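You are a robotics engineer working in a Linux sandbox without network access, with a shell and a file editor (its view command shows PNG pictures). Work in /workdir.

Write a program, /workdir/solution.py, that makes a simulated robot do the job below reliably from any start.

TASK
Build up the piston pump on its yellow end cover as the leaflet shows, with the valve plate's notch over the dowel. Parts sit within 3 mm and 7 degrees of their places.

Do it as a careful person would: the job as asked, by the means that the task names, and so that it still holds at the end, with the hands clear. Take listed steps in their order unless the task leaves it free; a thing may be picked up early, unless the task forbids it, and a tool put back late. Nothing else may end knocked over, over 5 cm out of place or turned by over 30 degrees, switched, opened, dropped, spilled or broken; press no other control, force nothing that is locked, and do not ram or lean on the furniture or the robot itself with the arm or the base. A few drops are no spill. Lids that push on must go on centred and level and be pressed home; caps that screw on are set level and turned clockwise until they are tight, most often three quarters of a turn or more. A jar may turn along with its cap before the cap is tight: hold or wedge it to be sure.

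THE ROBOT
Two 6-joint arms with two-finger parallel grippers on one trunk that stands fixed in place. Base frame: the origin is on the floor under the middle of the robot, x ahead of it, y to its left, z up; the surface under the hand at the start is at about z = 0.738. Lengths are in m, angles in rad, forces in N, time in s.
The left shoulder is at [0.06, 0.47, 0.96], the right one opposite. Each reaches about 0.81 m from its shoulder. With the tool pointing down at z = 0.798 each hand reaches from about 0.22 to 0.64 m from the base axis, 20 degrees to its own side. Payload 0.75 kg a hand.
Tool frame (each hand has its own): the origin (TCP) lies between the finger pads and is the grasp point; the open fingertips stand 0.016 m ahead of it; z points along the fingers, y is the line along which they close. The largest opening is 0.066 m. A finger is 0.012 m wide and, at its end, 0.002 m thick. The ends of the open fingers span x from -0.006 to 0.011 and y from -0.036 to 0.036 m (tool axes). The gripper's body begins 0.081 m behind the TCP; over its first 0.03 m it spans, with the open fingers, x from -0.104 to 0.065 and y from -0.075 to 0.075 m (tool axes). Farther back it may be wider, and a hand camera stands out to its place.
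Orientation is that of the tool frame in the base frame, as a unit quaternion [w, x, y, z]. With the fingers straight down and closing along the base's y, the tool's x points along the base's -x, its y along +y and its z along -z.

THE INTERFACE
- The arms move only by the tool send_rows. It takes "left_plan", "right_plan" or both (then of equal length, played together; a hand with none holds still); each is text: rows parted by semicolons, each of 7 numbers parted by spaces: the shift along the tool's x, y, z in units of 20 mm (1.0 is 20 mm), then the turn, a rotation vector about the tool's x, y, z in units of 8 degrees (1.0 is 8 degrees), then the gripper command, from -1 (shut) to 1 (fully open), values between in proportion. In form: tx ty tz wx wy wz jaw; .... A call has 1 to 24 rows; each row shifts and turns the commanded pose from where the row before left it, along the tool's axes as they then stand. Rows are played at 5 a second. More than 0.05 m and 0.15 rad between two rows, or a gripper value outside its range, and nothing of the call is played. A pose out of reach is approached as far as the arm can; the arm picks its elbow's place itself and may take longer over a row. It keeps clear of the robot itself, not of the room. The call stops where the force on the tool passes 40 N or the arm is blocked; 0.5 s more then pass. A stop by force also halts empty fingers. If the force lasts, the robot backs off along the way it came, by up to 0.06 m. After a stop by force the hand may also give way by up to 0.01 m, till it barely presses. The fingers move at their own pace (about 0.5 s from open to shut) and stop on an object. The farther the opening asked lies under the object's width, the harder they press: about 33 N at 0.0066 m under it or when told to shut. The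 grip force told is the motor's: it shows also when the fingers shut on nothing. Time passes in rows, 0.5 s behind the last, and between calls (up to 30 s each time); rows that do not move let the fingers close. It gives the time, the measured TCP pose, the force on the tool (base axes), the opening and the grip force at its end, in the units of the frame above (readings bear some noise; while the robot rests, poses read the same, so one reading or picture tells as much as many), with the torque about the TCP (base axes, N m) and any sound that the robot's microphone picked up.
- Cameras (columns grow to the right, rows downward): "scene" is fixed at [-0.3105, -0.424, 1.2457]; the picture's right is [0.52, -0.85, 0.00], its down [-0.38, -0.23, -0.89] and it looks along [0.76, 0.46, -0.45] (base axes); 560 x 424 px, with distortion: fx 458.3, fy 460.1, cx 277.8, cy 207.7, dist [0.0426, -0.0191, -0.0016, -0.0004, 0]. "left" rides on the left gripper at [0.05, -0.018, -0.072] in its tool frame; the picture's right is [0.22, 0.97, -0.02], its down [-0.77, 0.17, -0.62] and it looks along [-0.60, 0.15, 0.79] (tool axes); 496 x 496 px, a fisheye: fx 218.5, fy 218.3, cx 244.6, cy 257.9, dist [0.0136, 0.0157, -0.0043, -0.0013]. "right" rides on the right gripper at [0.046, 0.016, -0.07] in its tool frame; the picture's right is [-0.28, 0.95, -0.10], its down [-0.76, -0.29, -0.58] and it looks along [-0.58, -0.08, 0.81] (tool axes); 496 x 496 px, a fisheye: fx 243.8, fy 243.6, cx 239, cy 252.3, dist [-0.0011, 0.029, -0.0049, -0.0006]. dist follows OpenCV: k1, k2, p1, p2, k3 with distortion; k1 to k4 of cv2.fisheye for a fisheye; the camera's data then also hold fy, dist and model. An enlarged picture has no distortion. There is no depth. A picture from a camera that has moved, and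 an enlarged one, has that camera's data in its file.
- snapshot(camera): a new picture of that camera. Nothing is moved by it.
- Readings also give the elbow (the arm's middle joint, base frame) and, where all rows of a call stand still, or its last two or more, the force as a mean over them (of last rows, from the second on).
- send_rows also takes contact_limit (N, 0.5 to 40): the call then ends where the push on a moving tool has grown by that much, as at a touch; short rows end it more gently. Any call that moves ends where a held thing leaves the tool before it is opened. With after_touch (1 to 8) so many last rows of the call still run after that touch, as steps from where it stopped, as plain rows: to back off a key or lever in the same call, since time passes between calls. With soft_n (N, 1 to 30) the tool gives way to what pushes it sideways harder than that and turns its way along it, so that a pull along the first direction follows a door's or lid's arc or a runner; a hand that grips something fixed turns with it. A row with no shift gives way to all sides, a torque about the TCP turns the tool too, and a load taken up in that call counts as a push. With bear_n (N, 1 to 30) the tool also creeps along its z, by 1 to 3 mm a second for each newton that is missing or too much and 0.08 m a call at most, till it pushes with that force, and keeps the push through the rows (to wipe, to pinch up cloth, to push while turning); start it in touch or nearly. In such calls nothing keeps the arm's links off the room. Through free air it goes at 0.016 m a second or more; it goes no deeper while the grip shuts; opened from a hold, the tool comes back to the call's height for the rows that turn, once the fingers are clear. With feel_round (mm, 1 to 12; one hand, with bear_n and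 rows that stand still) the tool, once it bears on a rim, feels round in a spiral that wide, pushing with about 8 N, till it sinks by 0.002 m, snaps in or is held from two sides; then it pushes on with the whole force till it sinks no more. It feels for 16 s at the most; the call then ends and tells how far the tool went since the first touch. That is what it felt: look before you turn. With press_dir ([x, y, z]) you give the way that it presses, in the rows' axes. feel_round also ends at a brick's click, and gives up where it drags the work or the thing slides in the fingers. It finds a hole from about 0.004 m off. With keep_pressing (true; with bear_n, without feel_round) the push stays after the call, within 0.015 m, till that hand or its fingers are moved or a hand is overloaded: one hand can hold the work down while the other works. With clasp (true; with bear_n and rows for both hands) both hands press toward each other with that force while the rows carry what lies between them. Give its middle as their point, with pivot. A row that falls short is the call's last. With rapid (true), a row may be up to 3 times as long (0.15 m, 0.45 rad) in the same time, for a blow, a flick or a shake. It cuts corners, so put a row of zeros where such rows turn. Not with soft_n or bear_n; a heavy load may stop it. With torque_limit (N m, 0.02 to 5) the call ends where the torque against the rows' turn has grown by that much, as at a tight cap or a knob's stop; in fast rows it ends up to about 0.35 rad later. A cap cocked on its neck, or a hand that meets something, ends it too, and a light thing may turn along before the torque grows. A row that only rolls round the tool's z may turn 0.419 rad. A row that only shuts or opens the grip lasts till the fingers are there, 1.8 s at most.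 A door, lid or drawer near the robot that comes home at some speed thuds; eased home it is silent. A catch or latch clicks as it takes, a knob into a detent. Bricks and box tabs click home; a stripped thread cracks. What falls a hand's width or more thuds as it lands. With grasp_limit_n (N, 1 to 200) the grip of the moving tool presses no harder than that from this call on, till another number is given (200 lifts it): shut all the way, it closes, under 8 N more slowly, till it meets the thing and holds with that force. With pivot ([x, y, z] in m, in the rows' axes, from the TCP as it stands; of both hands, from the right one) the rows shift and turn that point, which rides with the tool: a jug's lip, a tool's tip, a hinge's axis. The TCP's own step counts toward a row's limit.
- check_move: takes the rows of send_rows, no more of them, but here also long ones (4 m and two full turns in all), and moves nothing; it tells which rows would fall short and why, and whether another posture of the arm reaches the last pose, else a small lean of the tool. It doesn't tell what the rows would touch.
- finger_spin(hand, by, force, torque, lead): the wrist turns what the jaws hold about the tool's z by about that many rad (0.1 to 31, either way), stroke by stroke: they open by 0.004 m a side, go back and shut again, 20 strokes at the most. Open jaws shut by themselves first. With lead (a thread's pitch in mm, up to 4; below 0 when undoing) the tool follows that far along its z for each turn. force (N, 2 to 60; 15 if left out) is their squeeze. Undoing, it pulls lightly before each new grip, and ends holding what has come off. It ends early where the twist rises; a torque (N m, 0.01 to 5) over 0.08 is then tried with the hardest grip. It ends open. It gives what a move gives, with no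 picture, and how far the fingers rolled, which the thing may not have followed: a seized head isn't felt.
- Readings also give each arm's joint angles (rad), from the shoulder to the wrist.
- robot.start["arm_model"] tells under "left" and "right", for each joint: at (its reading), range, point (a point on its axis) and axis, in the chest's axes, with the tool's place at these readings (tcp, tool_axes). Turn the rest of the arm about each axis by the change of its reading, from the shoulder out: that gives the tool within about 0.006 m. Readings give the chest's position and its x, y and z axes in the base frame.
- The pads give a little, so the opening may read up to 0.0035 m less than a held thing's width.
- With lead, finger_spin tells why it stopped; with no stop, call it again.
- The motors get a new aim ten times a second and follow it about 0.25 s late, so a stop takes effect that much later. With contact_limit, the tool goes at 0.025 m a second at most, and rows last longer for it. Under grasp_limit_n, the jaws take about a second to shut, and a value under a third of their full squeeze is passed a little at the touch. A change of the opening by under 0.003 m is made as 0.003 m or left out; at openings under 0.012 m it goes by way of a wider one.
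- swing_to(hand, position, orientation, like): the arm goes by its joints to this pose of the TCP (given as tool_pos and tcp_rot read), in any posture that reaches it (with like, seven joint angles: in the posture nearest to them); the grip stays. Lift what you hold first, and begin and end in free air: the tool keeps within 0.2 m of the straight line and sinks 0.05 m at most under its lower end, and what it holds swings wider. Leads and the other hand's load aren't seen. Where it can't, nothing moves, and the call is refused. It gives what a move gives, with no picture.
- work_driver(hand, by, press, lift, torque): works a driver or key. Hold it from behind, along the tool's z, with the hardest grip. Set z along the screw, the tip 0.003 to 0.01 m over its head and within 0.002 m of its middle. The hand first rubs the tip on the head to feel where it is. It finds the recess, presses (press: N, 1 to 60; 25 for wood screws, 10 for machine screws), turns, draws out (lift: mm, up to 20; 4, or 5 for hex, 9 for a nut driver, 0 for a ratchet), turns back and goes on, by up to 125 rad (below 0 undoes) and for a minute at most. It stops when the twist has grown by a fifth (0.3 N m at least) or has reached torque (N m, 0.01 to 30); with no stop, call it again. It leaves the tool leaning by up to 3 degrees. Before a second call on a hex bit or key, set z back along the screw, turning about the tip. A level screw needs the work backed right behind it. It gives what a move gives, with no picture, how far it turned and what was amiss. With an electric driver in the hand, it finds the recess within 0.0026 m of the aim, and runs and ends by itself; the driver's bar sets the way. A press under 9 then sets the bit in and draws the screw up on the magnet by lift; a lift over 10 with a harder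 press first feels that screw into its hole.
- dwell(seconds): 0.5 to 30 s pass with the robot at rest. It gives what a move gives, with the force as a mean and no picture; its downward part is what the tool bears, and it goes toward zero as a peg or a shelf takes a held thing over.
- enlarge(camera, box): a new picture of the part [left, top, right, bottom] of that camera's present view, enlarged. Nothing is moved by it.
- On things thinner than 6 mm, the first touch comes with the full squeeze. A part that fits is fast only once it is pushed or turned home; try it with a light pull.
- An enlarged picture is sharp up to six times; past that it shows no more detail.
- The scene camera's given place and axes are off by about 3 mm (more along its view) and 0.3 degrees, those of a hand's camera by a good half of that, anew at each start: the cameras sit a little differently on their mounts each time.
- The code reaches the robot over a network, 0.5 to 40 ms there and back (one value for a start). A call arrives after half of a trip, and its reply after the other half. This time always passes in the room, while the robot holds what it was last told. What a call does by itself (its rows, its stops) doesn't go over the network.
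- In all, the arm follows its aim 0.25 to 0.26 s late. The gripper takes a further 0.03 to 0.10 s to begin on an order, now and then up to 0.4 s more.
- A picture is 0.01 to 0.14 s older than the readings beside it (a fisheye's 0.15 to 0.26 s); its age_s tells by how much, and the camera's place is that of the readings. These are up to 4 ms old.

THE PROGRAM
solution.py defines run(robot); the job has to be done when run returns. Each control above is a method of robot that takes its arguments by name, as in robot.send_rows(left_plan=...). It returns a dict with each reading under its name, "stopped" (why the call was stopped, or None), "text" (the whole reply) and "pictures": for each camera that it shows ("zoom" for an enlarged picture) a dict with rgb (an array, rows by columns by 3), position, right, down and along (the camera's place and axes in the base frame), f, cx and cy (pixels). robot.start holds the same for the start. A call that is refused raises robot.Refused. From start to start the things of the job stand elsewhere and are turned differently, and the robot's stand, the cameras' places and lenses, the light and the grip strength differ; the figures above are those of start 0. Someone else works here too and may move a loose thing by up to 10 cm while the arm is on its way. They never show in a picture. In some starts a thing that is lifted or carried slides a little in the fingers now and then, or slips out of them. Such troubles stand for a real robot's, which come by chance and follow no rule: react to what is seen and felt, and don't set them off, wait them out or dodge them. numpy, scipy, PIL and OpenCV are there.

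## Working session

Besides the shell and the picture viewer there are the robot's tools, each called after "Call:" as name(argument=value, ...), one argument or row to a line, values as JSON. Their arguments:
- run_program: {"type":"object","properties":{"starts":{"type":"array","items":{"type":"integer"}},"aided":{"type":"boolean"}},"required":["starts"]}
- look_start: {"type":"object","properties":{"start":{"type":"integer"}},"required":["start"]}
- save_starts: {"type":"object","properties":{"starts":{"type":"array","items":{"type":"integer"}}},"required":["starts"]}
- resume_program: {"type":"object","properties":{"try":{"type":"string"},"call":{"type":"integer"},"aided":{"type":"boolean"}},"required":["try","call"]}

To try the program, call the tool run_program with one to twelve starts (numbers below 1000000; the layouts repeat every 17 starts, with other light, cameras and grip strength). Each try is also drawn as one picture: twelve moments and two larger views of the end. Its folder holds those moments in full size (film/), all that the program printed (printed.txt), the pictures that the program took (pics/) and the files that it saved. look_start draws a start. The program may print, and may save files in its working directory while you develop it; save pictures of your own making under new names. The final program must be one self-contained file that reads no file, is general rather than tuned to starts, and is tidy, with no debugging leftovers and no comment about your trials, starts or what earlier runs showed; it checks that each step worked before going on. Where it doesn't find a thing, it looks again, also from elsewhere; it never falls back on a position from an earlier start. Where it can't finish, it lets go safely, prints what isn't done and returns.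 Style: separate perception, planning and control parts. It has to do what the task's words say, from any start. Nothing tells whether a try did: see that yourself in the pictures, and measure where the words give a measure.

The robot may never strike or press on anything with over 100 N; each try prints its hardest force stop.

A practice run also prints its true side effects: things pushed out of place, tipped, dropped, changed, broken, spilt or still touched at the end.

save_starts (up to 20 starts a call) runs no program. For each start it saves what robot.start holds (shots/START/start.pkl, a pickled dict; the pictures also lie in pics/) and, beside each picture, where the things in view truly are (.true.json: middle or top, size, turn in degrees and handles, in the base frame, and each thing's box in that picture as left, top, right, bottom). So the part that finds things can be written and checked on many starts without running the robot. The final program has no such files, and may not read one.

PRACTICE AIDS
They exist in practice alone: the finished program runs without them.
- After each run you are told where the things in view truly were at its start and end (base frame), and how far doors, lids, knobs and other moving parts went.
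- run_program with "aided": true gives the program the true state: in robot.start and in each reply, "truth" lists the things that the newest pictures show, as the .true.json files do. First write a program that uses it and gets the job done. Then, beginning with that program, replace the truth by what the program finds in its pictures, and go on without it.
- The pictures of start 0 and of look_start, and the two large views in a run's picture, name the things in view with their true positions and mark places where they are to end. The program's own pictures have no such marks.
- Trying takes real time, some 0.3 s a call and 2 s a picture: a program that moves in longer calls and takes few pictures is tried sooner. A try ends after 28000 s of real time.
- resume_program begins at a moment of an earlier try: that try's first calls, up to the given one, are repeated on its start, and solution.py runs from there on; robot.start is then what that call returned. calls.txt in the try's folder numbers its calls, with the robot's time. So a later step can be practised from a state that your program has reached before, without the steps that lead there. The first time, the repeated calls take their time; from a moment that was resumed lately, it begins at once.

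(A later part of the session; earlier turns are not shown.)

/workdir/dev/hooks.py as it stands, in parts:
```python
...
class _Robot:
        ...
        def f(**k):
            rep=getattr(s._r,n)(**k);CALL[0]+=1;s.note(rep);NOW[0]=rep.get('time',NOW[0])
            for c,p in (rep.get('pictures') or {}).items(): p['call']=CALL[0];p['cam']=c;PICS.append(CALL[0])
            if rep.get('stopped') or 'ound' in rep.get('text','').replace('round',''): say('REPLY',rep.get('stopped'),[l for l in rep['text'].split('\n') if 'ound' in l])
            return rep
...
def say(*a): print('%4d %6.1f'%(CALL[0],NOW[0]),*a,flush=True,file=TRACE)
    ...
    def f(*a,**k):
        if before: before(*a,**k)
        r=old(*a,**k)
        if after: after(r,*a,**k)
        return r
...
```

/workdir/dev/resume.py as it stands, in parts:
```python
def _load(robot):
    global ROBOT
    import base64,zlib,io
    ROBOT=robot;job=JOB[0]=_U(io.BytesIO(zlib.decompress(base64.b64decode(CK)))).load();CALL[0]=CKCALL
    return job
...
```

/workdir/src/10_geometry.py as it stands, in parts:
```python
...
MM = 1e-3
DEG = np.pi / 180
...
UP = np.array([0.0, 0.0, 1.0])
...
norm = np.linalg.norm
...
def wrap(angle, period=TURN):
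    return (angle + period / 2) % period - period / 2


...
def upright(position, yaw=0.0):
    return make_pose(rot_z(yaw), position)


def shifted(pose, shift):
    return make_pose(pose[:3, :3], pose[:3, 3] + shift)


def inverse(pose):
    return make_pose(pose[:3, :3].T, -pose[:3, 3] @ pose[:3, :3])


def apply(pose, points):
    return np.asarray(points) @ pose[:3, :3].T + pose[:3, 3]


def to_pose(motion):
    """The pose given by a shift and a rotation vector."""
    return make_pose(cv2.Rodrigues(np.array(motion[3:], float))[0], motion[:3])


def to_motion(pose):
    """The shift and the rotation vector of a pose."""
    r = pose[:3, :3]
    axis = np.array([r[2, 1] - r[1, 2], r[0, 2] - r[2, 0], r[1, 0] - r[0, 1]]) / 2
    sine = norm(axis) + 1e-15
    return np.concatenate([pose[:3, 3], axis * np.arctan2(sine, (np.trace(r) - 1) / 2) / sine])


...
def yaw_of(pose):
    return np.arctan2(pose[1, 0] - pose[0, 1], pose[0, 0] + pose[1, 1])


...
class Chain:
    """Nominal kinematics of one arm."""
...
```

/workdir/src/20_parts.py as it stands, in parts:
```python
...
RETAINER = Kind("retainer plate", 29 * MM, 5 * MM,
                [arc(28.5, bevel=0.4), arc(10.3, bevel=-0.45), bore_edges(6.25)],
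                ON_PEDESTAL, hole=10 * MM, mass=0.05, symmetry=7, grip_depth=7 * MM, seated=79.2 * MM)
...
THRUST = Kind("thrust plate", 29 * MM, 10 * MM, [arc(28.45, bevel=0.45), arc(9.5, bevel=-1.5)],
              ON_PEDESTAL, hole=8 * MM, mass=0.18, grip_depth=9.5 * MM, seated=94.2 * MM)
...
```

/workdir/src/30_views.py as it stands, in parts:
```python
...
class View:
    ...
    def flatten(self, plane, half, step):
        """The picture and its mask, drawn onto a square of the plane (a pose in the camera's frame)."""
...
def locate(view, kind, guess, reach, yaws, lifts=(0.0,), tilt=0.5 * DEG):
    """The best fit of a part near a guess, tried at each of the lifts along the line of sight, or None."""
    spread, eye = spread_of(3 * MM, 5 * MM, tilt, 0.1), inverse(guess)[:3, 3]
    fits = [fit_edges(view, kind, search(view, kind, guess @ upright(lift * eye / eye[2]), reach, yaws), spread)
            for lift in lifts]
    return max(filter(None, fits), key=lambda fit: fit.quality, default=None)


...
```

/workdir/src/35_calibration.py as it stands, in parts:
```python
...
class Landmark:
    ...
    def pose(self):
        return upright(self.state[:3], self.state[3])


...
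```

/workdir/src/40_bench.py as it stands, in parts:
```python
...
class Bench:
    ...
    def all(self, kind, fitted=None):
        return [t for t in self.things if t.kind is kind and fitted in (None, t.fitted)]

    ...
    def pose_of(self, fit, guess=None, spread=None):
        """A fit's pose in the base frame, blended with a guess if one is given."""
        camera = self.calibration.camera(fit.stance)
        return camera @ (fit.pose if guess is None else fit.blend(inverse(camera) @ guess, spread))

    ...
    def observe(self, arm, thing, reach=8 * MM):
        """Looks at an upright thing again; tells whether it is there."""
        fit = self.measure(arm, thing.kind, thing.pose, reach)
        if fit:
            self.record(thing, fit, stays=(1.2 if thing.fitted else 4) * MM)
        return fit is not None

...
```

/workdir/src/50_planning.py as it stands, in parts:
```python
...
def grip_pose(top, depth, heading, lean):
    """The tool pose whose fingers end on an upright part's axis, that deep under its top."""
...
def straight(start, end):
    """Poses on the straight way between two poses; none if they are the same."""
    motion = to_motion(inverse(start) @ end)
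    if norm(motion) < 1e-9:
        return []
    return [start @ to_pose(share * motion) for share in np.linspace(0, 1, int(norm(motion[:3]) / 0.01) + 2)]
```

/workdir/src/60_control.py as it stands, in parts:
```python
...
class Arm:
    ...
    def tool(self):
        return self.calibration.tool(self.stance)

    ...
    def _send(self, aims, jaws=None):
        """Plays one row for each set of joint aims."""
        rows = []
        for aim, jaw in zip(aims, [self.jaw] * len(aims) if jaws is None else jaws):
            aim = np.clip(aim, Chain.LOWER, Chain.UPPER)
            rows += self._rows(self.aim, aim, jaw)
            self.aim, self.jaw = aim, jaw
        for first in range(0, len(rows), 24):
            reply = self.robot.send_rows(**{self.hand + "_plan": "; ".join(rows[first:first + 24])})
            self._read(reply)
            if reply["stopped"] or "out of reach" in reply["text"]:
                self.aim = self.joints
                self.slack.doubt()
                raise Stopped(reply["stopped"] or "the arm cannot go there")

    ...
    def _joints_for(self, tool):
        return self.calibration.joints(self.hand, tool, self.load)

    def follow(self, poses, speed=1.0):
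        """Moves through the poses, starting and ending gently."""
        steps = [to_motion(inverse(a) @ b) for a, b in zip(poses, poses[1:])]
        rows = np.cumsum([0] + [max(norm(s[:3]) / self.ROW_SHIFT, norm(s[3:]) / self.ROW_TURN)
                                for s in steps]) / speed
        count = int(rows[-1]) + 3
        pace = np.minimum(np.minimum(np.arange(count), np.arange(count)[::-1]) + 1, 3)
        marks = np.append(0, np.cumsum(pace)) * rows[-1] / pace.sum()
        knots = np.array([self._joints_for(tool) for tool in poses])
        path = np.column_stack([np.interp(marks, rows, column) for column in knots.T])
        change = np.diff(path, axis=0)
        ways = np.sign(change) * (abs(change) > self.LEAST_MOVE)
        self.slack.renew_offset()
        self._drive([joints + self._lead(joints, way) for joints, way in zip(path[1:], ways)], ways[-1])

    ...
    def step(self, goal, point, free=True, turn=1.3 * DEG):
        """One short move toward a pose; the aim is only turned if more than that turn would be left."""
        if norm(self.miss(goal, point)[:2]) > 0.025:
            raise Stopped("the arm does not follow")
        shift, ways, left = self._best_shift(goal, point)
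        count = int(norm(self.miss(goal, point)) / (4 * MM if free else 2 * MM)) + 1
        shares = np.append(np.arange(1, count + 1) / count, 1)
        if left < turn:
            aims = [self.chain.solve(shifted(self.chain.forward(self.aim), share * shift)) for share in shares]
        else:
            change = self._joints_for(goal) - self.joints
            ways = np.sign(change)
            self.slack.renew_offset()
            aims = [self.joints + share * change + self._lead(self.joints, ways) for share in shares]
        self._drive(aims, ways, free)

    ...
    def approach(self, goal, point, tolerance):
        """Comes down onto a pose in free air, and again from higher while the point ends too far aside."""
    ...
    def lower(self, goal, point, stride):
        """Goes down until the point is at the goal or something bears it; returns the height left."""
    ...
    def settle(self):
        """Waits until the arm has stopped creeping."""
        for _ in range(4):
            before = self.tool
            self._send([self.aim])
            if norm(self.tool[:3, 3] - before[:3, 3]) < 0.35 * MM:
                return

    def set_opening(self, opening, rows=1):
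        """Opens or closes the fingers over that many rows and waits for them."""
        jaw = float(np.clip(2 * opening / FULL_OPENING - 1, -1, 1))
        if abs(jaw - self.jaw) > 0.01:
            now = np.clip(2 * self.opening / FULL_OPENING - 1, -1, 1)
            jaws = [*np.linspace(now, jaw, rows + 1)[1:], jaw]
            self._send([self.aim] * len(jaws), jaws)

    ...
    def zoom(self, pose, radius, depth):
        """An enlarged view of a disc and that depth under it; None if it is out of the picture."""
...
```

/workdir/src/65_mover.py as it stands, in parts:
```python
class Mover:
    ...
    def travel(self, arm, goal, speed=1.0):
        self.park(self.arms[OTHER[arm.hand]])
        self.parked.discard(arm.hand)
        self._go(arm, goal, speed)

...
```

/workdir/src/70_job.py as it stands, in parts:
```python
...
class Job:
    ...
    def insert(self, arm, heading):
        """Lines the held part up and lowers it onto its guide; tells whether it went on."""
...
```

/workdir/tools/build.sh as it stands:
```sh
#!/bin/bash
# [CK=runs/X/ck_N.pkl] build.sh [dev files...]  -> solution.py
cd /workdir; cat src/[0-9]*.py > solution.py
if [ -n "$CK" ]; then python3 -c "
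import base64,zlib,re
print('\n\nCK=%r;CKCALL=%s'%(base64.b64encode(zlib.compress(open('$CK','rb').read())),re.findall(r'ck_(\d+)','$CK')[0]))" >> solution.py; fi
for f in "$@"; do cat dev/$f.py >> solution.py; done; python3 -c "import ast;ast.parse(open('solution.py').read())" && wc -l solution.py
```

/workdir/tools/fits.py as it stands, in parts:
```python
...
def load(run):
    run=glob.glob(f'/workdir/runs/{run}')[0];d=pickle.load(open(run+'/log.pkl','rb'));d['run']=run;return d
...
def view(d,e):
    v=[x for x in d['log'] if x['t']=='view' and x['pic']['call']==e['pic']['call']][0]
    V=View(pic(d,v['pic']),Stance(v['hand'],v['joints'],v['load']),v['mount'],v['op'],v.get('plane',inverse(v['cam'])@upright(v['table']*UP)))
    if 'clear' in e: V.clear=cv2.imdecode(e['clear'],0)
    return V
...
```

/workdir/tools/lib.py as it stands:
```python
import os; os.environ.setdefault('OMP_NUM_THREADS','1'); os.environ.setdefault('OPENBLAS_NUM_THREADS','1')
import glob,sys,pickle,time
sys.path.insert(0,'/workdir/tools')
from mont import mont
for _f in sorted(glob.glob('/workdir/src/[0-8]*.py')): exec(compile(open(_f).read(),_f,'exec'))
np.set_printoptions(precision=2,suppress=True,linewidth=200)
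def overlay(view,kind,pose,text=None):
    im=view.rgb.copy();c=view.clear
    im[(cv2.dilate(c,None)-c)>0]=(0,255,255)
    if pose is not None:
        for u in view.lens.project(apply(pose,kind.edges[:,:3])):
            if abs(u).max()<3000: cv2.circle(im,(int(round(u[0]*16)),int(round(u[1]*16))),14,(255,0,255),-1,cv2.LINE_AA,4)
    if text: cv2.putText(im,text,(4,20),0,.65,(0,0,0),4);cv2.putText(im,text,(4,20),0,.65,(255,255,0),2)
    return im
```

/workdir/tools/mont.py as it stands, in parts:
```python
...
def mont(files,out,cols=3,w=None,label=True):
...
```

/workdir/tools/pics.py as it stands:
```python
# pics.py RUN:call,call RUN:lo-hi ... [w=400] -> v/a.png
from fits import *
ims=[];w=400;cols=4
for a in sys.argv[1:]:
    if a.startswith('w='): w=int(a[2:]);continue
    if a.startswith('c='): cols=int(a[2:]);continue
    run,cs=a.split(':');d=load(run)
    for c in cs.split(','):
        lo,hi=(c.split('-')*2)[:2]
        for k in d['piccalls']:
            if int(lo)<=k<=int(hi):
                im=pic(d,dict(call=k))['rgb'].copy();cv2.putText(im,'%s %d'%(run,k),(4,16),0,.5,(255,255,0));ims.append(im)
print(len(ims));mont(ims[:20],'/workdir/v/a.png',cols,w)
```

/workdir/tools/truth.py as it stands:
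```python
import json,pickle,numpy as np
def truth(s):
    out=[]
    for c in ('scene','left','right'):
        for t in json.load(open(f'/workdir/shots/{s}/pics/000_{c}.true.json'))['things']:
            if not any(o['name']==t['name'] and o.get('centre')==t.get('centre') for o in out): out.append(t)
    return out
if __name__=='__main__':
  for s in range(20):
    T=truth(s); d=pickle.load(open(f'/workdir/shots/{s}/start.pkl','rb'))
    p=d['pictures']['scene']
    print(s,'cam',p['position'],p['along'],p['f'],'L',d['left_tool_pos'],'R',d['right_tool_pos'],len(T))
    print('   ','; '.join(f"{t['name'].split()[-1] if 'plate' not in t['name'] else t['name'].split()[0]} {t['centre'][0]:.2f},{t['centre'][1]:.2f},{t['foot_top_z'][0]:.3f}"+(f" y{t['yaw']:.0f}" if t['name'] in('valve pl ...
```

View /workdir/v/b.png

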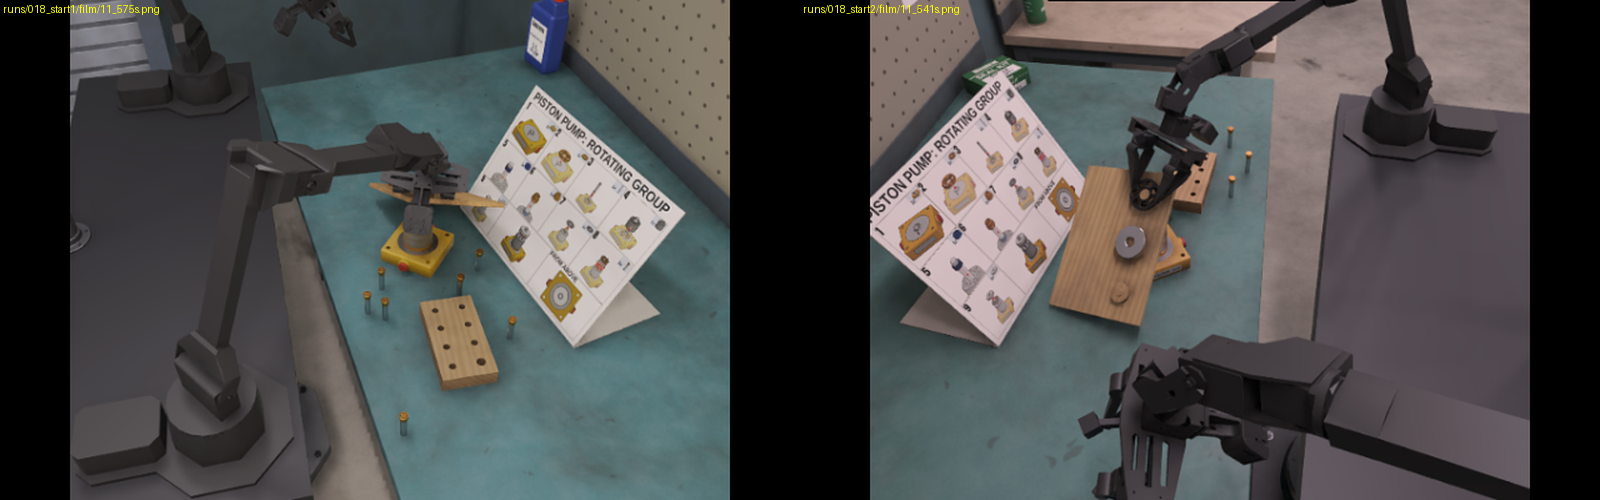

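```bash
cd /workdir && cat > dev/x1.py <<'E'
def _run(robot):
    job=_load(robot);b=job.bench
    thing=b.all(RETAINER)[0];other=b.all(THRUST)[0]
    arm=job.mover.arms['right'];head,lean=73*DEG,33*DEG
    job.mover.travel(arm,grip_pose(thing.top+.06*UP,.007,head,lean));arm.settle();b.observe(arm,thing,.01)
    def rel(tag):
        o=[]
        for t in (thing,other):
            p=arm.tool@arm.hold if t is arm.held else t.pose
            v=arm.zoom(p,t.kind.radius+.008,0);f=v and locate(v,t.kind,inverse(arm.camera)@p,.007,np.arange(-12,13,4)*DEG,(0,.004),2*DEG)
            if f: d=to_motion(inverse(t.pose)@b.pose_of(f));d[:3]=t.pose[:3,:3]@d[:3];d[3:]=t.pose[:3,:3]@d[3:];o+=['q%.2f'%f.quality,d[:3]/MM,d[3:]/DEG]
        say('X',tag,(arm.tool[:3,3]-g0[:3,3])/MM,arm._ft[:3],*o)
    for depth,off in ((7,0),(10,0),(5,0),(7,1.5),(7,-1.5),(10,0)):
        job.mover.travel(arm,grip_pose(thing.top+.02*UP,depth*MM,head,lean));arm.settle();b.observe(arm,other,.01);b.observe(arm,thing,.01)
        goal=grip_pose(thing.top,depth*MM,head,lean)@upright((0,off*MM,0));point=apply(inverse(goal),thing.top)
        arm.approach(shifted(goal,(depth+2)*MM*UP),point,1.6*MM);arm.lower(goal,point,7*MM)
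        g0=arm.tool;rel('open %s %s'%(depth,off))
        hold=inverse(arm.tool)@thing.pose
        arm.set_opening(.055,rows=5);arm.set_opening(0);arm.held,arm.hold=thing,hold
        rel('shut')
        for h in (3,6,9,12):
            arm.follow(straight(arm.tool,shifted(g0,h*MM*UP)),.2);arm.settle();rel(h)
        arm.lower(g0,point,3*MM);rel('down');arm.held=None;arm.set_opening(.066,rows=3)
E
CK=runs/018_start2/ck_444.pkl tools/build.sh hooks resume x1
```

```text
1906 solution.py
```

Call:
resume_program(
  try="018_start2",
  call=444,
)

```text
start 2: the program ran to its end; ended at 740 s after 295 calls; force stops 0; side effects: none; picture: runs/019_start2/film.png
truly, at the start (base frame, m): valve plate middle [0.36, 0.288, 0.764], turned 90.0 degrees; cylinder barrel middle [0.432, 0.316, 0.773], turned -5.0 degrees; barrel spring middle [0.604, 0.11, 0.748], turned 55.0 degrees; ball guide middle [0.366, -0.057, 0.75], turned 84.0 degrees; retainer plate middle [0.379, 0.113, 0.763], turned -82.0 degrees; drive shaft middle [0.505, -0.367, 0.811], turned -65.0 degrees; thrust plate middle [0.369, 0.201, 0.765], turned -172.0 degrees; pump piston middle [0.543, -0.187, 0.77], turned 102.0 degrees; pump piston middle [0.355, -0.375, 0.77], turned -61.0 degrees; pump piston middle [0.376, -0.282, 0.77], turned 104.0 degrees; pump piston middle [0.412, -0.46, 0.77], turned -44.0 degrees; pump piston middle [0.588, -0.105, 0.77], turned 4.0 degrees; pump piston middle [0.486, -0.183, 0.77], turned -44.0 degrees; pump piston middle [0.563, -0.237, 0.77], turned 58.0 degrees; pump end cover middle [0.491, -0.069, 0.761], turned -140.0 degrees; parts board middle [0.417, 0.206, 0.753], turned -84.0 degrees
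truly, at the end (base frame, m): valve plate middle [0.491, -0.068, 0.778], turned -141.0 degrees; cylinder barrel middle [0.491, -0.067, 0.804], turned -45.0 degrees; barrel spring middle [0.491, -0.068, 0.832], turned 28.0 degrees; ball guide middle [0.491, -0.067, 0.846], turned 74.0 degrees; retainer plate middle [0.378, 0.118, 0.765], turned -85.0 degrees; drive shaft middle [0.491, -0.067, 0.817], turned -34.0 degrees; thrust plate middle [0.364, 0.201, 0.765], turned -172.0 degrees; pump piston middle [0.543, -0.187, 0.77], turned 102.0 degrees; pump piston middle [0.355, -0.375, 0.77], turned -61.0 degrees; pump piston middle [0.376, -0.282, 0.77], turned 104.0 degrees; pump piston middle [0.412, -0.46, 0.77], turned -44.0 degrees; pump piston middle [0.588, -0.105, 0.77], turned 4.0 degrees; pump piston middle [0.486, -0.183, 0.77], turned -44.0 degrees; pump piston middle [0.563, -0.237, 0.77], turned 58.0 degrees; parts board middle [0.412, 0.206, 0.753], turned -84.0 degrees; pump end cover middle [0.491, -0.069, 0.761], turned -140.0 degrees
```

```bash
cd /workdir && grep " X " runs/019_start2/trace.txt | sed 's/\(\.[0-9]\)[0-9]/\1/g; s/  */ /g; s/\[ /[/g' | cut -d' ' -f5- | cut -c1-130
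```

```text
open 7 0 [0. 0. 0.] [-2.3 -3.4 2.4] q1.0 [0.1 -0.0 0.1] [0.5 -0.7 -0.2] q0.8 [0.1 -0.0 0.3] [0.1 0.1 -3.9]
shut [-0.6 0.5 -0.4] [-3.6 -5.9 3.2] q0.9 [-0.4 0.9 -0. ] [-0.5 -0.3 -0.1] q0.9 [-0.1 0.9 0.1] [0.1 0.0 -11.9]
3 [-0.4 -0.0 -0.0] [4.3 6.7 -4.7] q0.9 [-0.6 0.3 0.2 ] [0.2 -0.8 -0.4] q0.8 [-0.4 0.3 0.1] [0.1 0.1 -11.9]
6 [-0.8 -1.0 0.1] [4.6 7.8 -6.3] q0.9 [-1.1 -0.4 -0.0] [-0.6 -0.1 -0.1] q0.8 [-0.8 -0.6 0.0] [0.1 0.0 -12.0]
9 [-1.8 -2.5 0.2] [6.6 11.5 -8. ] q1.0 [-1.7 -2.6 0.7] [-0.3 -0.8 -0.2] q0.8 [-1.7 -2.6 0.1] [0.1 0.0 -3.9]
12 [-2.7 -2.9 1.1] [3.7 7.4 -8.2] q0.9 [-2.5 -2.8 1.9] [-0.5 -0.7 -0.3] q0.9 [-2.5 -2.3 0.8 ] [-0.6 -0.4 -11.9]
down [-3.0 -1.7 -0.0] [4.7 8.5 -3.8] q0.9 [-3. -1.6 0.2] [0.5 -0.6 -0.8 ] q0.8 [-2.2 -1.5 0.1] [0.1 0.1 -12.0]
open 10 0 [0. 0. 0.] [1.3 2.7 1. ] q1.0 [0. 0.1 -0.2] [0.5 -0.6 -0.1] q0.9 [0.3 0.2 -0.0] [0.2 0.0 -4.0]
shut [0.3 -0.8 -0.5 ] [2.2 1.8 1.9] q0.9 [1.0 0.2 -0.2] [-0.1 -0.2 0.2] q0.8 [0.9 0.2 -0.1] [0.2 0.0 -3.9]
3 [-0.2 -1.5 -0.3] [1.2 1.3 -4.4] q0.9 [0.6 -0.4 -0.0] [-0.3 -0.0 0.3 ] q0.9 [0.5 -0.5 0.0] [0.2 0.0 -4. ]
6 [-0.6 -1.9 -0.2] [5.9 9.5 -8. ] q0.9 [0.2 -1.1 0.7] [-0.0 -0.3 0.2] q0.8 [-0.0 -1.0 0.3] [0.1 0.1 -3.9]
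9 [-0.0 -2.0 3.0] [6.2 10.8 -8.7] q0.9 [0.5 -1.3 3.4 ] [-0.9 -0.0 0.3] q0.9 [0.0 -0.8 2.0] [-1.1 -0.4 -12.0]
12 [-0.7 -2.3 7.7] [6.1 7.7 -8. ] q0.9 [-0.2 -1.4 8.3] [-0.9 0.0 0.2] q0.8 [-0.7 -1.3 5.4] [-1.6 0.2 -3.9]
down [-0.0 2.2 -0.1 ] [-7.4 -10.1 0.5] q0.9 [0.4 3.0 0.1 ] [0.0 0.0 0.3] q0.9 [0.2 3.1 0.0] [0.2 0.0 -4. ]
open 5 0 [0. 0. 0.] [0.4 -0.1 3.3] q1.0 [0.0 -0.1 0.1] [0.8 -0.4 -0.2] q0.9 [0.0 -0.2 -0.1] [0.1 0.1 -3.9]
shut [-0.6 0.7 -0.0] [-3.2 -4.3 4.5] q1.0 [0.1 -0.0 -0.0] [-0.1 0.0 0.0] q0.9 [0.0 -0.1 -0.2] [0.1 0.1 -3.9]
3 [-2.2 -2.4 0.1] [3.6 4.2 -6.9] q1.0 [-1.6 -3.4 0.5] [0.0 -0.6 0.0] q0.9 [-1.9 -3.4 -0.1] [0.1 0.1 -12.0]
6 [-2.4 -2.6 0.1] [2.4 3.7 -7.4] q0.9 [-1.6 -3.9 0.7 ] [-0.1 -0.4 0.1 ] q0.5 [-1.5 -5.4 0.8] [0.2 0.1 -4. ]
9 [-2.2 -1.2 1.9] [4.6 7.8 -8.1] q1.0 [-1.6 -2.3 2.2] [0.3 -0.3 -0.1] q0.9 [-1.7 -2.4 1.1] [-0.3 0.0 -4. ]
12 [-2.7 -3.3 2.3] [2.2 4.3 -7. ] q0.9 [-2.0 -4.3 2.5] [-0.1 -0.4 0.1] q0.9 [-2.5 -4.3 1.0] [-0.2 0.0 -3.9]
down [-0.1 0.8 -0. ] [-5.3 -6.5 -0.2] q1.0 [0.4 0.0 0.4 ] [1.2 -0.6 -0.1] q0.9 [0.4 0.0 -0.0] [0.1 0.1 -3.9]
open 7 1.5 [0. 0. 0.] [-5.2 -8.9 2.8] q1.0 [-0.2 -0.0 -0.0] [1.2 -0.4 -0.3] q0.8 [-0.2 -0.0 -0.2] [0.1 0.0 -12.0]
shut [0.2 0.8 0.0] [0. 0.5 0.6] q1.0 [1.5 0.0 0.4] [0.5 -0.7 -0.1] q0.8 [1.2 0.1 -0.3] [0.1 0.1 -3.9]
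3 [-0.4 -0.5 0.1 ] [6.3 10.8 -5.7] q0.9 [0.4 -1.4 0.5] [0.5 -0.6 0.0] q0.8 [-0.0 -1.3 -0.2] [0.1 0.1 -12.0]
6 [-0.7 -1.2 0.6] [4.9 8. -7.7] q0.9 [0.2 -2.2 0.9] [0.4 -0.5 0.1] q0.5 [0.0 -3.5 0.8] [0.0 0.1 -3.9]
9 [-1.8 -3.3 2.1 ] [3.6 4.6 -7.4] q0.9 [-0.9 -4.2 2.3] [0.3 -0.5 0.3] q0.9 [-1.7 -4.0 0.9 ] [-0.2 0.0 -3.9]
12 [-0.5 -1.7 6.3] [5. 5.9 -7.9] q0.9 [0.5 -2.6 5.9] [0.3 -0.4 0.1 ] q0.9 [-0.3 -1.9 3.0] [-1.8 -0.5 -12.0]
down [-1.1 -1.3 0.3] [-6.9 -9.6 0. ] q0.9 [-0.2 -2.0 -0.0] [1.2 -0.2 -0.0] q0.9 [-0.4 -2.0 -0.3] [0.1 0.0 -3.9]
open 7 -1.5 [0. 0. 0.] [-4.2 -8.4 2.1] q1.0 [0.1 -0.2 0.4 ] [1.1 -1.2 -0.2] q0.9 [0.0 0. -0.1] [0.1 0.1 -3.9]
shut [2.0 0.5 -0.0] [0. -0.5 0.1] q1.0 [0.0 0.9 0.3] [1.3 -1.0 -0.4] q0.9 [0.3 1.2 -0.2] [0.1 0.1 -11.9]
3 [-0.2 -2.2 0.1] [6. 10.3 -6.3] q1.0 [-2.1 -2.1 -0.2] [1.4 -0.2 -0.6] q0.8 [-1.5 -1.9 -0.2] [0.1 0.1 -4.0]
6 [-1.4 -3.3 0.8] [0. 0.7 -6.7] q1.0 [-3.1 -3.0 0.7] [1.7 -0.8 -0.6] q0.9 [-2.6 -2.7 -0.0] [0.0 0.1 -11.9]
9 [-0.9 -2.9 1.8] [0. -0.9 -7.6] q0.9 [-2.8 -2.8 2.2 ] [1.7 -1.0 -0.4] q0.8 [-2.6 -2.5 0.8] [-0.2 0.0 -11.9]
12 [1.4 1.9 16.9 ] [2.6 3.3 -3.3] q1.0 [-0.5 1.7 16.6] [6.2 -1.3 -0.9] q0.8 [-2.8 0.2 0.0] [-0. 0.0 -4. ]
down [1.3 2.3 3.9] [0.2 1.7 2. ] q0.9 [-0.7 2.6 3.9] [5.9 -1.6 -0.1 ] q0.8 [-2.9 0.7 -0.2] [0.1 0.1 -12. ]
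open 10 0 [0. 0. 0.] [-1.4 -1.9 1.4] q1.0 [0.7 0.2 0.8] [-6.4 6.1 1.3] q0.8 [-0.0 0.0 -0.1] [0.1 0.1 -8.0]
shut [0.7 -0.6 -0.7] [-0.6 -1.6 1.4] q0.9 [1.9 -0.1 1.1] [-4.1 5.4 1.0] q0.9 [0.0 -0.0 -0.1] [0.1 0.0 -4.0]
3 [0.4 -0.5 1.2] [0.1 0.2 -4.5] q0.9 [1.6 0.1 3.2] [-4.4 5.7 1.1] q0.8 [0.1 -0.0 0.0] [0.2 0.0 -4.0]
6 [1.3 1.1 8.5] [5.5 8.4 -4.9] q0.9 [2.6 1.5 10.1] [-3.6 5.8 0.7] q0.8 [0.1 -0.1 -0.2] [0.0 0.0 -3.9]
9 [1.3 0.8 11.1] [5.8 9.3 -4.6] q1.0 [2.6 1.4 13.2] [-3.8 5.7 0.7] q0.8 [0.1 0.0 0.0] [0.0 0.0 -3.9]
12 [0.3 0.1 13.8] [4.4 6.2 -4.2] q0.9 [1.5 0.7 15.7] [-4.5 6.1 0.7] q0.8 [0.1 0.0 -0.0] [0.0 0.0 -4.0]
down [0.5 0.6 -0.1] [-4.4 -6.8 1.4] q0.9 [1.7 1.1 1.7] [-3.8 5.8 0.9] q0.9 [-0.0 0.0 -0.2] [0.2 0.0 -3.9]
```

```bash
cd /workdir && python3 - <<'E'
s=open('dev/x1.py').read()
s=s[:s.index("    for depth,off in")]
s+='''    depth=5
    job.mover.travel(arm,grip_pose(thing.top+.02*UP,depth*MM,head,lean));arm.settle();b.observe(arm,other,.01);b.observe(arm,thing,.01)
    goal=grip_pose(thing.top,depth*MM,head,lean);point=apply(inverse(goal),thing.top)
    arm.approach(shifted(goal,(depth+2)*MM*UP),point,1.6*MM);arm.lower(goal,point,7*MM)
    g0=arm.tool;rel('open')
    hold=inverse(arm.tool)@thing.pose
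    arm.set_opening(.055,rows=5);arm.set_opening(0);arm.held,arm.hold=thing,hold
    rel('shut');c=upright(thing.top,head)
    def at(h,rx=0,ry=0,rz=0): return c@to_pose([0,0,h*MM,rx*DEG,ry*DEG,rz*DEG])@inverse(c)@g0
    last=(0,0,0,0)
    for m in MOVES:
        arm.follow([at(*p) for p in np.linspace(last,m,8)],.5);arm.settle();rel(m);last=m
'''
open('dev/x1base.py','w').write(s)
open('dev/x1.py','w').write(s+"MOVES=[(4,0,0,0)]+[(4,0,0,a) for a in (5,12,-12,15,-15,15,-15,15,-15,0)]+[(9,0,0,0),(14,0,0,0)]\n")
E
CK=runs/018_start2/ck_444.pkl tools/build.sh hooks resume x1
cat > tools/x.sh <<'E'
#!/bin/bash
grep " X " /workdir/runs/$1*/trace.txt -h | sed 's/\(\.[0-9]\)[0-9]*/\1/g; s/  */ /g; s/\[ /[/g; s/ \]/]/g; s/^.* X //' | cut -c1-${2:-150}
E
chmod +x tools/x.sh
```

```text
1908 solution.py
```

Call:
resume_program(
  try="018_start2",
  call=444,
)

```text
start 2: the program ran to its end; ended at 535 s after 32 calls; force stops 0; side effects: none; picture: runs/020_start2/film.png
truly, at the start (base frame, m): valve plate middle [0.36, 0.288, 0.764], turned 90.0 degrees; cylinder barrel middle [0.432, 0.316, 0.773], turned -5.0 degrees; barrel spring middle [0.604, 0.11, 0.748], turned 55.0 degrees; ball guide middle [0.366, -0.057, 0.75], turned 84.0 degrees; retainer plate middle [0.379, 0.113, 0.763], turned -82.0 degrees; drive shaft middle [0.505, -0.367, 0.811], turned -65.0 degrees; thrust plate middle [0.369, 0.201, 0.765], turned -172.0 degrees; pump piston middle [0.543, -0.187, 0.77], turned 102.0 degrees; pump piston middle [0.355, -0.375, 0.77], turned -61.0 degrees; pump piston middle [0.376, -0.282, 0.77], turned 104.0 degrees; pump piston middle [0.412, -0.46, 0.77], turned -44.0 degrees; pump piston middle [0.588, -0.105, 0.77], turned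 4.0 degrees; pump piston middle [0.486, -0.183, 0.77], turned -44.0 degrees; pump piston middle [0.563, -0.237, 0.77], turned 58.0 degrees; pump end cover middle [0.491, -0.069, 0.761], turned -140.0 degrees; parts board middle [0.417, 0.206, 0.753], turned -84.0 degrees
truly, at the end (base frame, m): valve plate middle [0.491, -0.068, 0.778], turned -141.0 degrees; cylinder barrel middle [0.491, -0.067, 0.804], turned -45.0 degrees; barrel spring middle [0.491, -0.068, 0.832], turned 28.0 degrees; ball guide middle [0.491, -0.067, 0.846], turned 74.0 degrees; retainer plate middle [0.376, 0.137, 0.763], turned -18.0 degrees; drive shaft middle [0.491, -0.067, 0.817], turned -34.0 degrees; thrust plate middle [0.292, 0.164, 0.765], turned -106.0 degrees; pump piston middle [0.543, -0.187, 0.77], turned 102.0 degrees; pump piston middle [0.355, -0.375, 0.77], turned -61.0 degrees; pump piston middle [0.376, -0.282, 0.77], turned 104.0 degrees; pump piston middle [0.412, -0.46, 0.77], turned -44.0 degrees; pump piston middle [0.588, -0.105, 0.77], turned 4.0 degrees; pump piston middle [0.486, -0.183, 0.77], turned -44.0 degrees; pump piston middle [0.563, -0.237, 0.77], turned 58.0 degrees; parts board middle [0.307, 0.21, 0.753], turned -18.0 degrees; pump end cover middle [0.491, -0.069, 0.761], turned -140.0 degrees
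~~~~~^^^^^^
  File "solution.py", line 1830, in f
    r=old(*a,**k)
  File "solution.py", line 1371, in _send
    raise Stopped(reply["stopped"] or "the arm cannot go there")
<run_path>.Stopped: stopped in row 20 (right hand): the held thing left the tool; the commanded pose is now the measured one
```

```bash
cd /workdir && tools/x.sh 020
```

```text
open [0. 0. 0.] [-3. -4.3 2.4] q1.0 [0. 0.2 0.1] [0.3 -0.7 -0.2] q0.5 [0.4 -1.2 1.0] [0.2 0.1 -4.]
shut [-0.3 -0.0 -0.1] [-4.8 -8.5 1.2] q0.9 [-0.7 0.2 -0.0] [0.1 -0.9 -0.3] q0.5 [-0.0 -1.1 0.7] [0.2 0.1 -4.0]
(4, 0, 0, 0) [-0.1 -0.5 -0.1] [3.5 4.7 -4.3] q0.9 [-0.5 -0.2 -0.1] [0.1 -0.9 -0.3] q0.9 [-0.3 -0.0 -0.2] [0.1 0.1 -12.]
(4, 0, 0, 5) [6.0 -4.2 0.1] [-6.1 -9.6 1.4] q0.9 [4.7 -3.8 -0.2] [0.2 -0.6 3.5] q0.9 [-0.7 -4.4 -0.3] [0.1 0.1 -3.9]
(4, 0, 0, 12) [3. -2.0 0.1] [-6.1 -9.6 0.1] q0.9 [0.2 -1.1 0.1] [0.3 -0.4 11.2] q0.1 [3.1 -11.2 3.5] [-2.4 -1.1 8.0]
```

```bash
cd /workdir && python3 - <<'E'
from tools.sub import sub
sub('60_control.py',"aim = np.clip(aim, Chain.LOWER, Chain.UPPER)","aim = np.clip(self.aim + wrap(aim - self.aim), Chain.LOWER, Chain.UPPER)")
sub('60_control.py',"knots = np.array([self._joints_for(tool) for tool in poses])","knots = np.unwrap([self._joints_for(tool) for tool in poses], axis=0)")
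sub('60_control.py',"change = self._joints_for(goal) - self.joints","change = wrap(self._joints_for(goal) - self.joints)")
s=open('dev/x1base.py').read()
s=s.replace("    last=(0,0,0,0)","    last=(0,0,0,0);arm.slack.learn=lambda *a:0")
open('dev/x1base.py','w').write(s)
open('dev/x1.py','w').write(s+"MOVES=[(0,a,0,0) for a in (3,6,9,12,0,-3,-6,-9,-12,0,12,-12,0)]+[(6,0,0,0),(12,0,0,0)]\n")
E
CK=runs/018_start2/ck_444.pkl tools/build.sh hooks resume x1
```

```text
1908 solution.py
```

Call:
resume_program(
  try="018_start2",
  call=444,
)

```text
start 2: the program ran to its end; ended at 535 s after 36 calls; force stops 0; side effects: us pump retainer is still touched; picture: runs/021_start2/film.png
truly, at the start (base frame, m): valve plate middle [0.36, 0.288, 0.764], turned 90.0 degrees; cylinder barrel middle [0.432, 0.316, 0.773], turned -5.0 degrees; barrel spring middle [0.604, 0.11, 0.748], turned 55.0 degrees; ball guide middle [0.366, -0.057, 0.75], turned 84.0 degrees; retainer plate middle [0.379, 0.113, 0.763], turned -82.0 degrees; drive shaft middle [0.505, -0.367, 0.811], turned -65.0 degrees; thrust plate middle [0.369, 0.201, 0.765], turned -172.0 degrees; pump piston middle [0.543, -0.187, 0.77], turned 102.0 degrees; pump piston middle [0.355, -0.375, 0.77], turned -61.0 degrees; pump piston middle [0.376, -0.282, 0.77], turned 104.0 degrees; pump piston middle [0.412, -0.46, 0.77], turned -44.0 degrees; pump piston middle [0.588, -0.105, 0.77], turned 4.0 degrees; pump piston middle [0.486, -0.183, 0.77], turned -44.0 degrees; pump piston middle [0.563, -0.237, 0.77], turned 58.0 degrees; pump end cover middle [0.491, -0.069, 0.761], turned -140.0 degrees; parts board middle [0.417, 0.206, 0.753], turned -84.0 degrees
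truly, at the end (base frame, m): valve plate middle [0.491, -0.068, 0.778], turned -141.0 degrees; cylinder barrel middle [0.491, -0.067, 0.804], turned -45.0 degrees; barrel spring middle [0.491, -0.068, 0.832], turned 28.0 degrees; ball guide middle [0.491, -0.067, 0.846], turned 74.0 degrees; retainer plate middle [0.367, 0.116, 0.763], turned -86.0 degrees; drive shaft middle [0.491, -0.067, 0.817], turned -34.0 degrees; thrust plate middle [0.361, 0.204, 0.765], turned -174.0 degrees; pump piston middle [0.543, -0.187, 0.77], turned 102.0 degrees; pump piston middle [0.355, -0.375, 0.77], turned -61.0 degrees; pump piston middle [0.412, -0.46, 0.77], turned -44.0 degrees; pump piston middle [0.588, -0.105, 0.77], turned 4.0 degrees; pump piston middle [0.486, -0.183, 0.77], turned -44.0 degrees; pump piston middle [0.563, -0.237, 0.77], turned 58.0 degrees; parts board middle [0.409, 0.207, 0.753], turned -86.0 degrees; pump end cover middle [0.491, -0.069, 0.761], turned -140.0 degrees; leaflet middle [0.777, -0.023, 0.875], turned -92.0 degrees
^^^^^^^^^^^^
  File "solution.py", line 1830, in f
    r=old(*a,**k)
  File "solution.py", line 1371, in _send
    raise Stopped(reply["stopped"] or "the arm cannot go there")
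<run_path>.Stopped: stopped in row 1 (right hand): the held thing left the tool; the commanded pose is now the measured one
```

```bash
cd /workdir && tools/x.sh 021
```

```text
open [0. 0. 0.] [1.4 1.2 2.1] q0.9 [-0.3 -0.3 -1.4] [0.1 -1. -0.4] q0.5 [-0.0 -2.0 -0.7] [0.1 0.1 -3.9]
shut [-0.0 0.0 -0.5] [-1.7 -4.3 4.2] q1.0 [-0.6 0.1 0.0] [0.3 -1.1 -0.6] q0.8 [-0.3 0.2 0.0] [0.1 0.0 -4.0]
(0, 3, 0, 0) [0.4 0.0 -0.4] [-5.2 -6.1 2.3] q1.0 [-0.6 0.2 -0.0] [-0.3 -0.1 -0.3] q0.5 [-0.0 -1.3 0.9] [0.2 0.1 -4.]
(0, 6, 0, 0) [1.3 0.6 0.3] [-3.5 -6.3 2.8] q0.9 [-0.0 1.1 1.5] [0.5 0.8 -0.8] q0.9 [0.3 1.8 1.3] [-0.5 0.3 -12.0]
(0, 9, 0, 0) [1.6 0.5 0.4] [-5.8 -6.9 2.] q0.9 [-0.3 1. 0.3] [0.2 1.2 -0.7] q0.9 [0.3 1.1 0.1] [0.2 0.1 -0.0]
```

```bash
cd /workdir && cat > /tmp/a.py <<'E'
import sys;sys.path.insert(0,'/workdir/tools')
from fits import *
for run in ('021*','020*'):
    d=load(run);S=[e for e in d['log'] if e['t']=='send' and e['hand']=='right']
    i0=[i for i,e in enumerate(S) if e['op']<.06][0]
    for e in S[i0:]:
        print(e['call'],to_motion(inverse(S[i0]['tool'])@e['tool'])[3:]/DEG,(e['aim']-e['joints'])*1e3,e['ft'],'%.1f'%(e['op']/MM))
E
python3 /tmp/a.py | sed 's/  */ /g'; python3 tools/pics.py 021*:463,467,471,475,479 019*:680-720 c=5 w=320
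```

```text
462 [0. 0. 0.] [ 7.02 -0.83 13.42 7.4 -5.08 1.31] [-1.9 -3.1 3.8 0.11 -0.03 0.06] 57.3
463 [-0.07 -0.04 -0.02] [ 6.59 -0.76 13.57 10.75 -5.18 -1.7 ] [-1.7 -4.3 4.2 0.09 0. 0.09] 57.0
466 [ 2.22 -0.22 0.95] [-3.08 -3.48 3.13 17.88 -7.41 5.79] [-6.7 -8.5 2.2 -0.17 -0.63 -0.08] 57.0
467 [ 2.26 -0.18 1.07] [-2.88 -3.67 3.21 15.67 -7.12 5.85] [-5.2 -6.1 2.3 -0.08 -0.33 0.09] 57.0
470 [ 4.33 -0.25 2.44] [-5.48 -4.23 7.49 32.36 -6.67 -5.85] [-6.4 -7.8 2.3 -0.22 -0.61 -0.05] 56.6
471 [ 4.48 -0.14 2.6 ] [-4.43 -4.29 7.3 25.49 -6.55 -1.72] [-3.5 -6.3 2.8 -0.16 -0.5 0.06] 56.6
474 [ 6.72 -0.16 4.31] [-6.14 -3.44 6.12 32.13 -2.95 -8.95] [-6.2 -6.7 1.7 -0.11 -0.52 0.07] 56.6
475 [ 6.76 -0.14 4.44] [-5.7 -2.97 5.53 30.3 -3.13 -9.35] [-5.8 -6.9 2. -0.06 -0.42 0.14] 56.6
478 [9.56 0. 6.58] [-3.33 -4.8 9.25 18.98 -6.45 -6.65] [-6.7 -7.9 2.4 -0.06 -0.24 -0.08] 56.2
479 [9.92 0.04 7.07] [ -1. -6.29 12.61 9.76 -12.06 -6.55] [-6.5 -7.5 3.3 0.08 0.11 0.05] 56.2
460 [0. 0. 0.] [ 7.28 -5.13 16.8 15.98 -15.61 -10.2 ] [-1.9 -4.8 2.6 -0.05 0.13 0.1 ] 57.0
461 [-0.07 -0.08 -0.09] [ 6.6 -5.43 18.01 20.22 -17.13 -12.87] [-4.8 -8.5 1.2 0.1 0.02 0.05] 57.0
464 [-0.06 -0.19 -0.09] [ -0.44 -35.51 16.43 14.44 -8.47 -1.98] [ 3. 5.5 -4.9 0.18 0.11 0.22] 57.0
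465 [-0.09 -0.2 -0.07] [ -0.63 -35.5 16.5 15.6 -8.49 -3.56] [ 3.5 4.7 -4.3 0.12 -0.02 0.11] 57.0
468 [ 2.32 -0.43 -3.31] [ 5. -9.19 7.85 22.42 -12.2 -22.32] [-6.4 -9.2 0.9 0.05 -0.13 -0.26] 57.0
469 [ 2.37 -0.46 -3.27] [ 5.24 -9.56 8.82 21.68 -13.75 -22.37] [-6.1 -9.6 1.4 0.03 -0.06 -0.17] 57.0
472 [ 6.67 -0.67 -9.88] [ 3.33 -14.53 15.39 25.39 -22.65 -22.36] [-6.1 -8.2 -1.2 -0.03 -0.21 -0.25] 57.0
473 [ 6.72 -0.64 -9.87] [ 3.77 -15.95 17.93 24.09 -23.95 -21.34] [-6.1 -9.6 0.1 0.02 -0.16 -0.13] 57.0
12
```

```bash
cd /workdir && cat > /tmp/a.py <<'E'
import sys;sys.path.insert(0,'/workdir/tools')
from fits import *
ims=[]
for run in ('018_start1','018_start2','018_start5','018_start10'):
    d=load(run)
    for kind in ('retainer plate','valve plate'):
        F=[e for e in d['log'] if e['t']=='fit' and e['kind']==kind and (e['q'] or 0)>.8 and e['tilt']<.02 and norm(e['pose'][:3,3])<.14]
        e=F[0];v=view(d,e);P=e['cam']@e['pose'];print(run,kind,(P[2,3]-d['table'])/MM,P[:2,2]/DEG,e['pic']['call'])
        im,_=v.flatten(e['pose']@upright((0,0,-.002 if kind[0]=='r' else -.005),-yaw_of(P)),.016,.00008);ims.append(np.clip(im*1.3,0,255).astype(np.uint8))
mont(ims[::2]+ims[1::2],'/workdir/v/a.png',4,400)
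E
python3 /tmp/a.py; grep -l "PICK retainer" runs/*/trace.txt runs/*/printed.txt
```

```text
018_start1 retainer plate 22.9918044492482 [-0.23 -0.26] 451
018_start1 valve plate 26.097644514452067 [-0.09 -0.18] 170
018_start2 retainer plate 23.53300573313899 [-0.54  0.44] 452
018_start2 valve plate 27.033682133520088 [0.07 0.09] 181
018_start5 retainer plate 24.419656442515645 [-0.   -0.81] 382
018_start5 valve plate 26.423583224383428 [-0.13 -0.1 ] 126
018_start10 retainer plate 24.03946231467313 [ 0.   -0.66] 454
018_start10 valve plate 25.446061387116025 [ 0.07 -0.21] 192
runs/012_start3/trace.txt
runs/018_start1/trace.txt
runs/018_start10/trace.txt
runs/018_start2/trace.txt
runs/018_start5/trace.txt
```

View /workdir/v/a.png

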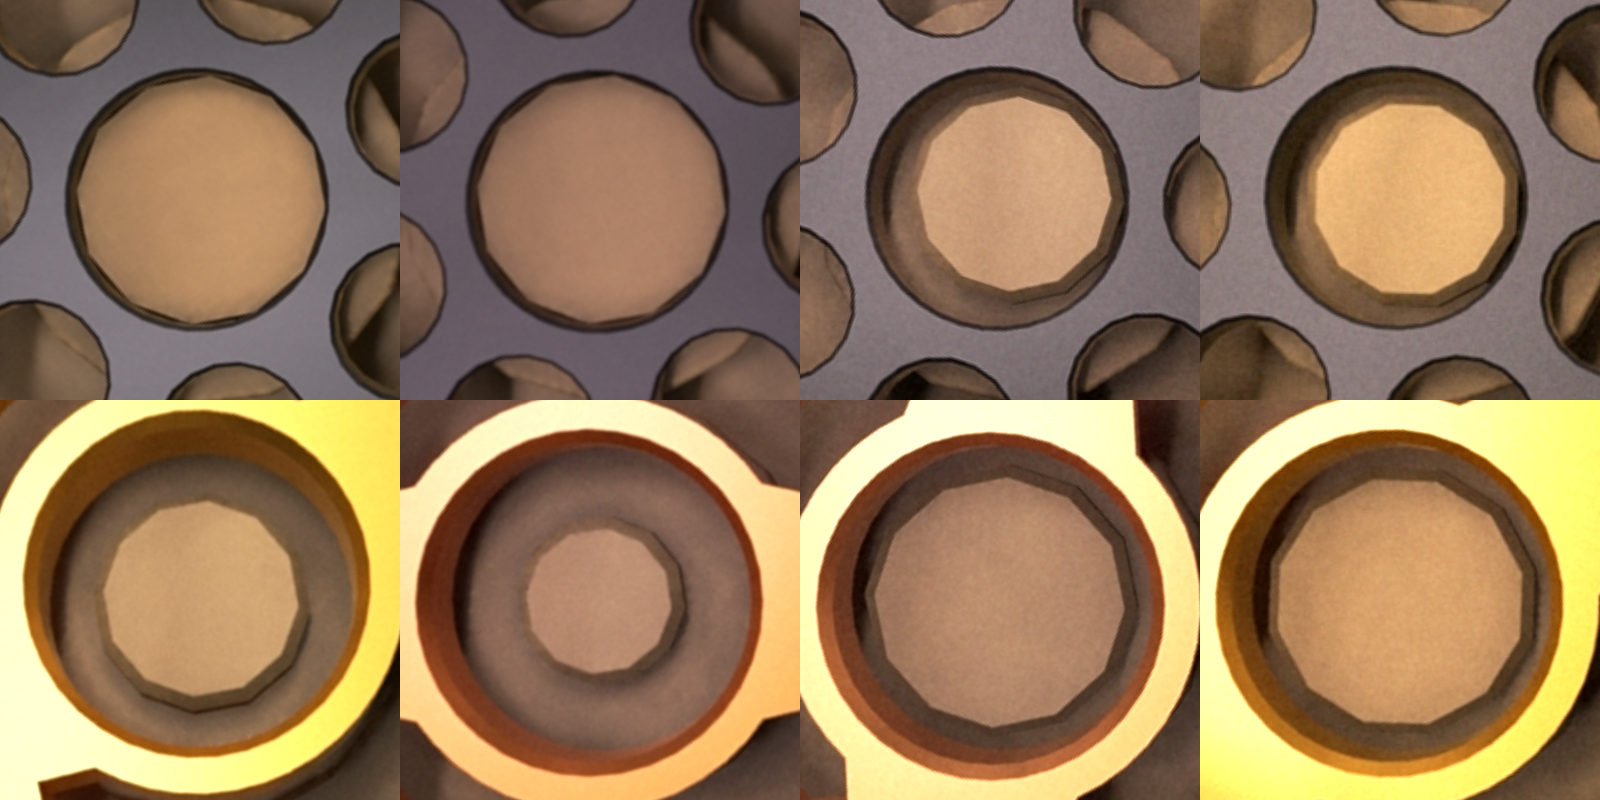

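```bash
cd /workdir && awk '/PICK retainer/{f=1} f' runs/012_start3/trace.txt | cut -c1-150 | grep -v "fit \|rec " | head -20; python3 - <<'E'
import sys,json,glob;sys.path.insert(0,'tools')
from truth import truth
for s in range(20):
    T={t['name']:t for t in truth(s)}
    if s==0: print(T['retainer plate'])
    if 'retainer plate' in T and 'parts board' in T:
        r,b=T['retainer plate'],T['parts board'];k=[k for k in r if 'turn' in k or 'yaw' in k][0]
        import numpy as np
        a=np.radians(b[k]);d=np.subtract(r['centre'],b['centre'])*1e3
        print(s,round(d[0]*np.cos(a)+d[1]*np.sin(a)),round(-d[0]*np.sin(a)+d[1]*np.cos(a)),round(d[2]),(r[k]-b[k])%360,end=' | ')
E
```

```text
 312  390.0 PICK retainer plate [424.64 298.93 767.54] left lean 33 head 17 -> -24 cost 0.19 real 329 cpu 9
 313  393.4     follow [416.14 296.36 906.4 ] [-1.55 -0.27 -1.3 ]
 314  394.9     follow [416.14 296.36 801.4 ] [-1.56  1.34 -2.07]
 314  394.9     open 66.0 -> 66.1
 317  397.0     step [-1.32  0.63 -1.16] [ 0.34 -0.69  0.63] [-1.  1.  0.] [ 2.21  1.98 -9.78] 0.73
 318  398.1     step [-0.23  0.22 -0.9 ] [ 0.16 -0.16  0.02] [1. 1. 1.] [ 6.48 -4.86 -0.55] 1.83
 319  399.1     step [ 0.18 -0.02 -0.2 ] [-0.11 -0.16  0.57] [-1.  1.  1.] [ 1.71  3.01 -3.23] 0.48
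 320  400.0     step [-0.36  0.47  0.07] [ 0.03 -0.19  0.36] [0. 1. 0.] [-0.06 -0.06 -3.34] 0.59
 321  400.9     step [-0.06  0.2   1.89] [-0.02 -0.08  0.48] [0. 1. 1.] [-0.39  0.15 -0.68] 0.38
 322  401.8     step [-0.65  0.86  0.24] [-0.02 -0.12  0.44] [0. 1. 0.] [-0.02 -0.13 -2.09] 0.48
 323  402.7     step [-1.5   1.51 -0.84] [ 0.02 -0.18  0.37] [0. 1. 0.] [-0.53  0.66 -0.68] 0.44
 324  403.6     step [ 0.27 -0.34 -0.21] [ 0.4  -0.63  0.43] [ 0.  1. -1.] [ 6.43 -5.26  3.88] 1.15
 325  405.8     open 55.0 -> 57.0
 326  406.7     open 0.0 -> 56.7
 327  407.8     step [ 0.7  -1.21  2.39] [-0.29  0.09 -0.22] [-1. -1.  1.] [ 5.13 -4.18 18.25] 1.76
 328  408.9     step [ 0.7  -0.16  0.6 ] [-0.37  0.14 -0.22] [-1. -1.  1.] [-0.55  1.09  4.77] 0.32
 329  410.0     step [0.58 0.14 0.56] [-0.35  0.12 -0.1 ] [ 0. -1.  0.] [ 0.59 -0.84  7.07] 0.25
 330  411.2     step [-0.36  1.29  0.78] [-0.07  0.17 -0.64] [ 1. -1.  0.] [-2.67 -2.13  5.81] 0.57
 331  414.3     follow [385.63  42.22 911.35] [ 0.39  1.86 -1.71]
 337  417.1     follow [444.88  16.71 907.35] [1.81 0.81 1.35]
{'name': 'retainer plate', 'centre': [0.38, 0.108, 0.758], 'size': [0.058, 0.058, 0.005], 'yaw': 76.0, 'tilt': 0, 'foot_top_z': [0.755, 0.76], 'box': [221, 217, 248, 233]}
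0 89 -47 10 180.0 | 1 88 -47 10 180.0 | 2 89 -48 10 2.0 | 3 1 -49 10 161.0 | 5 -1 -49 10 204.0 | 6 1 -47 10 23.0 | 7 0 -47 10 176.0 | 8 1 -50 10 186.0 | 10 0 -49 10 161.0 | 11 0 -47 10 11.0 | 12 87 -48 10 180.0 | 14 1 -48 10 175.0 | 15 0 -47 10 172.0 | 16 88 -47 10 2.0 | 17 88 -47 10 180.0 | 
```

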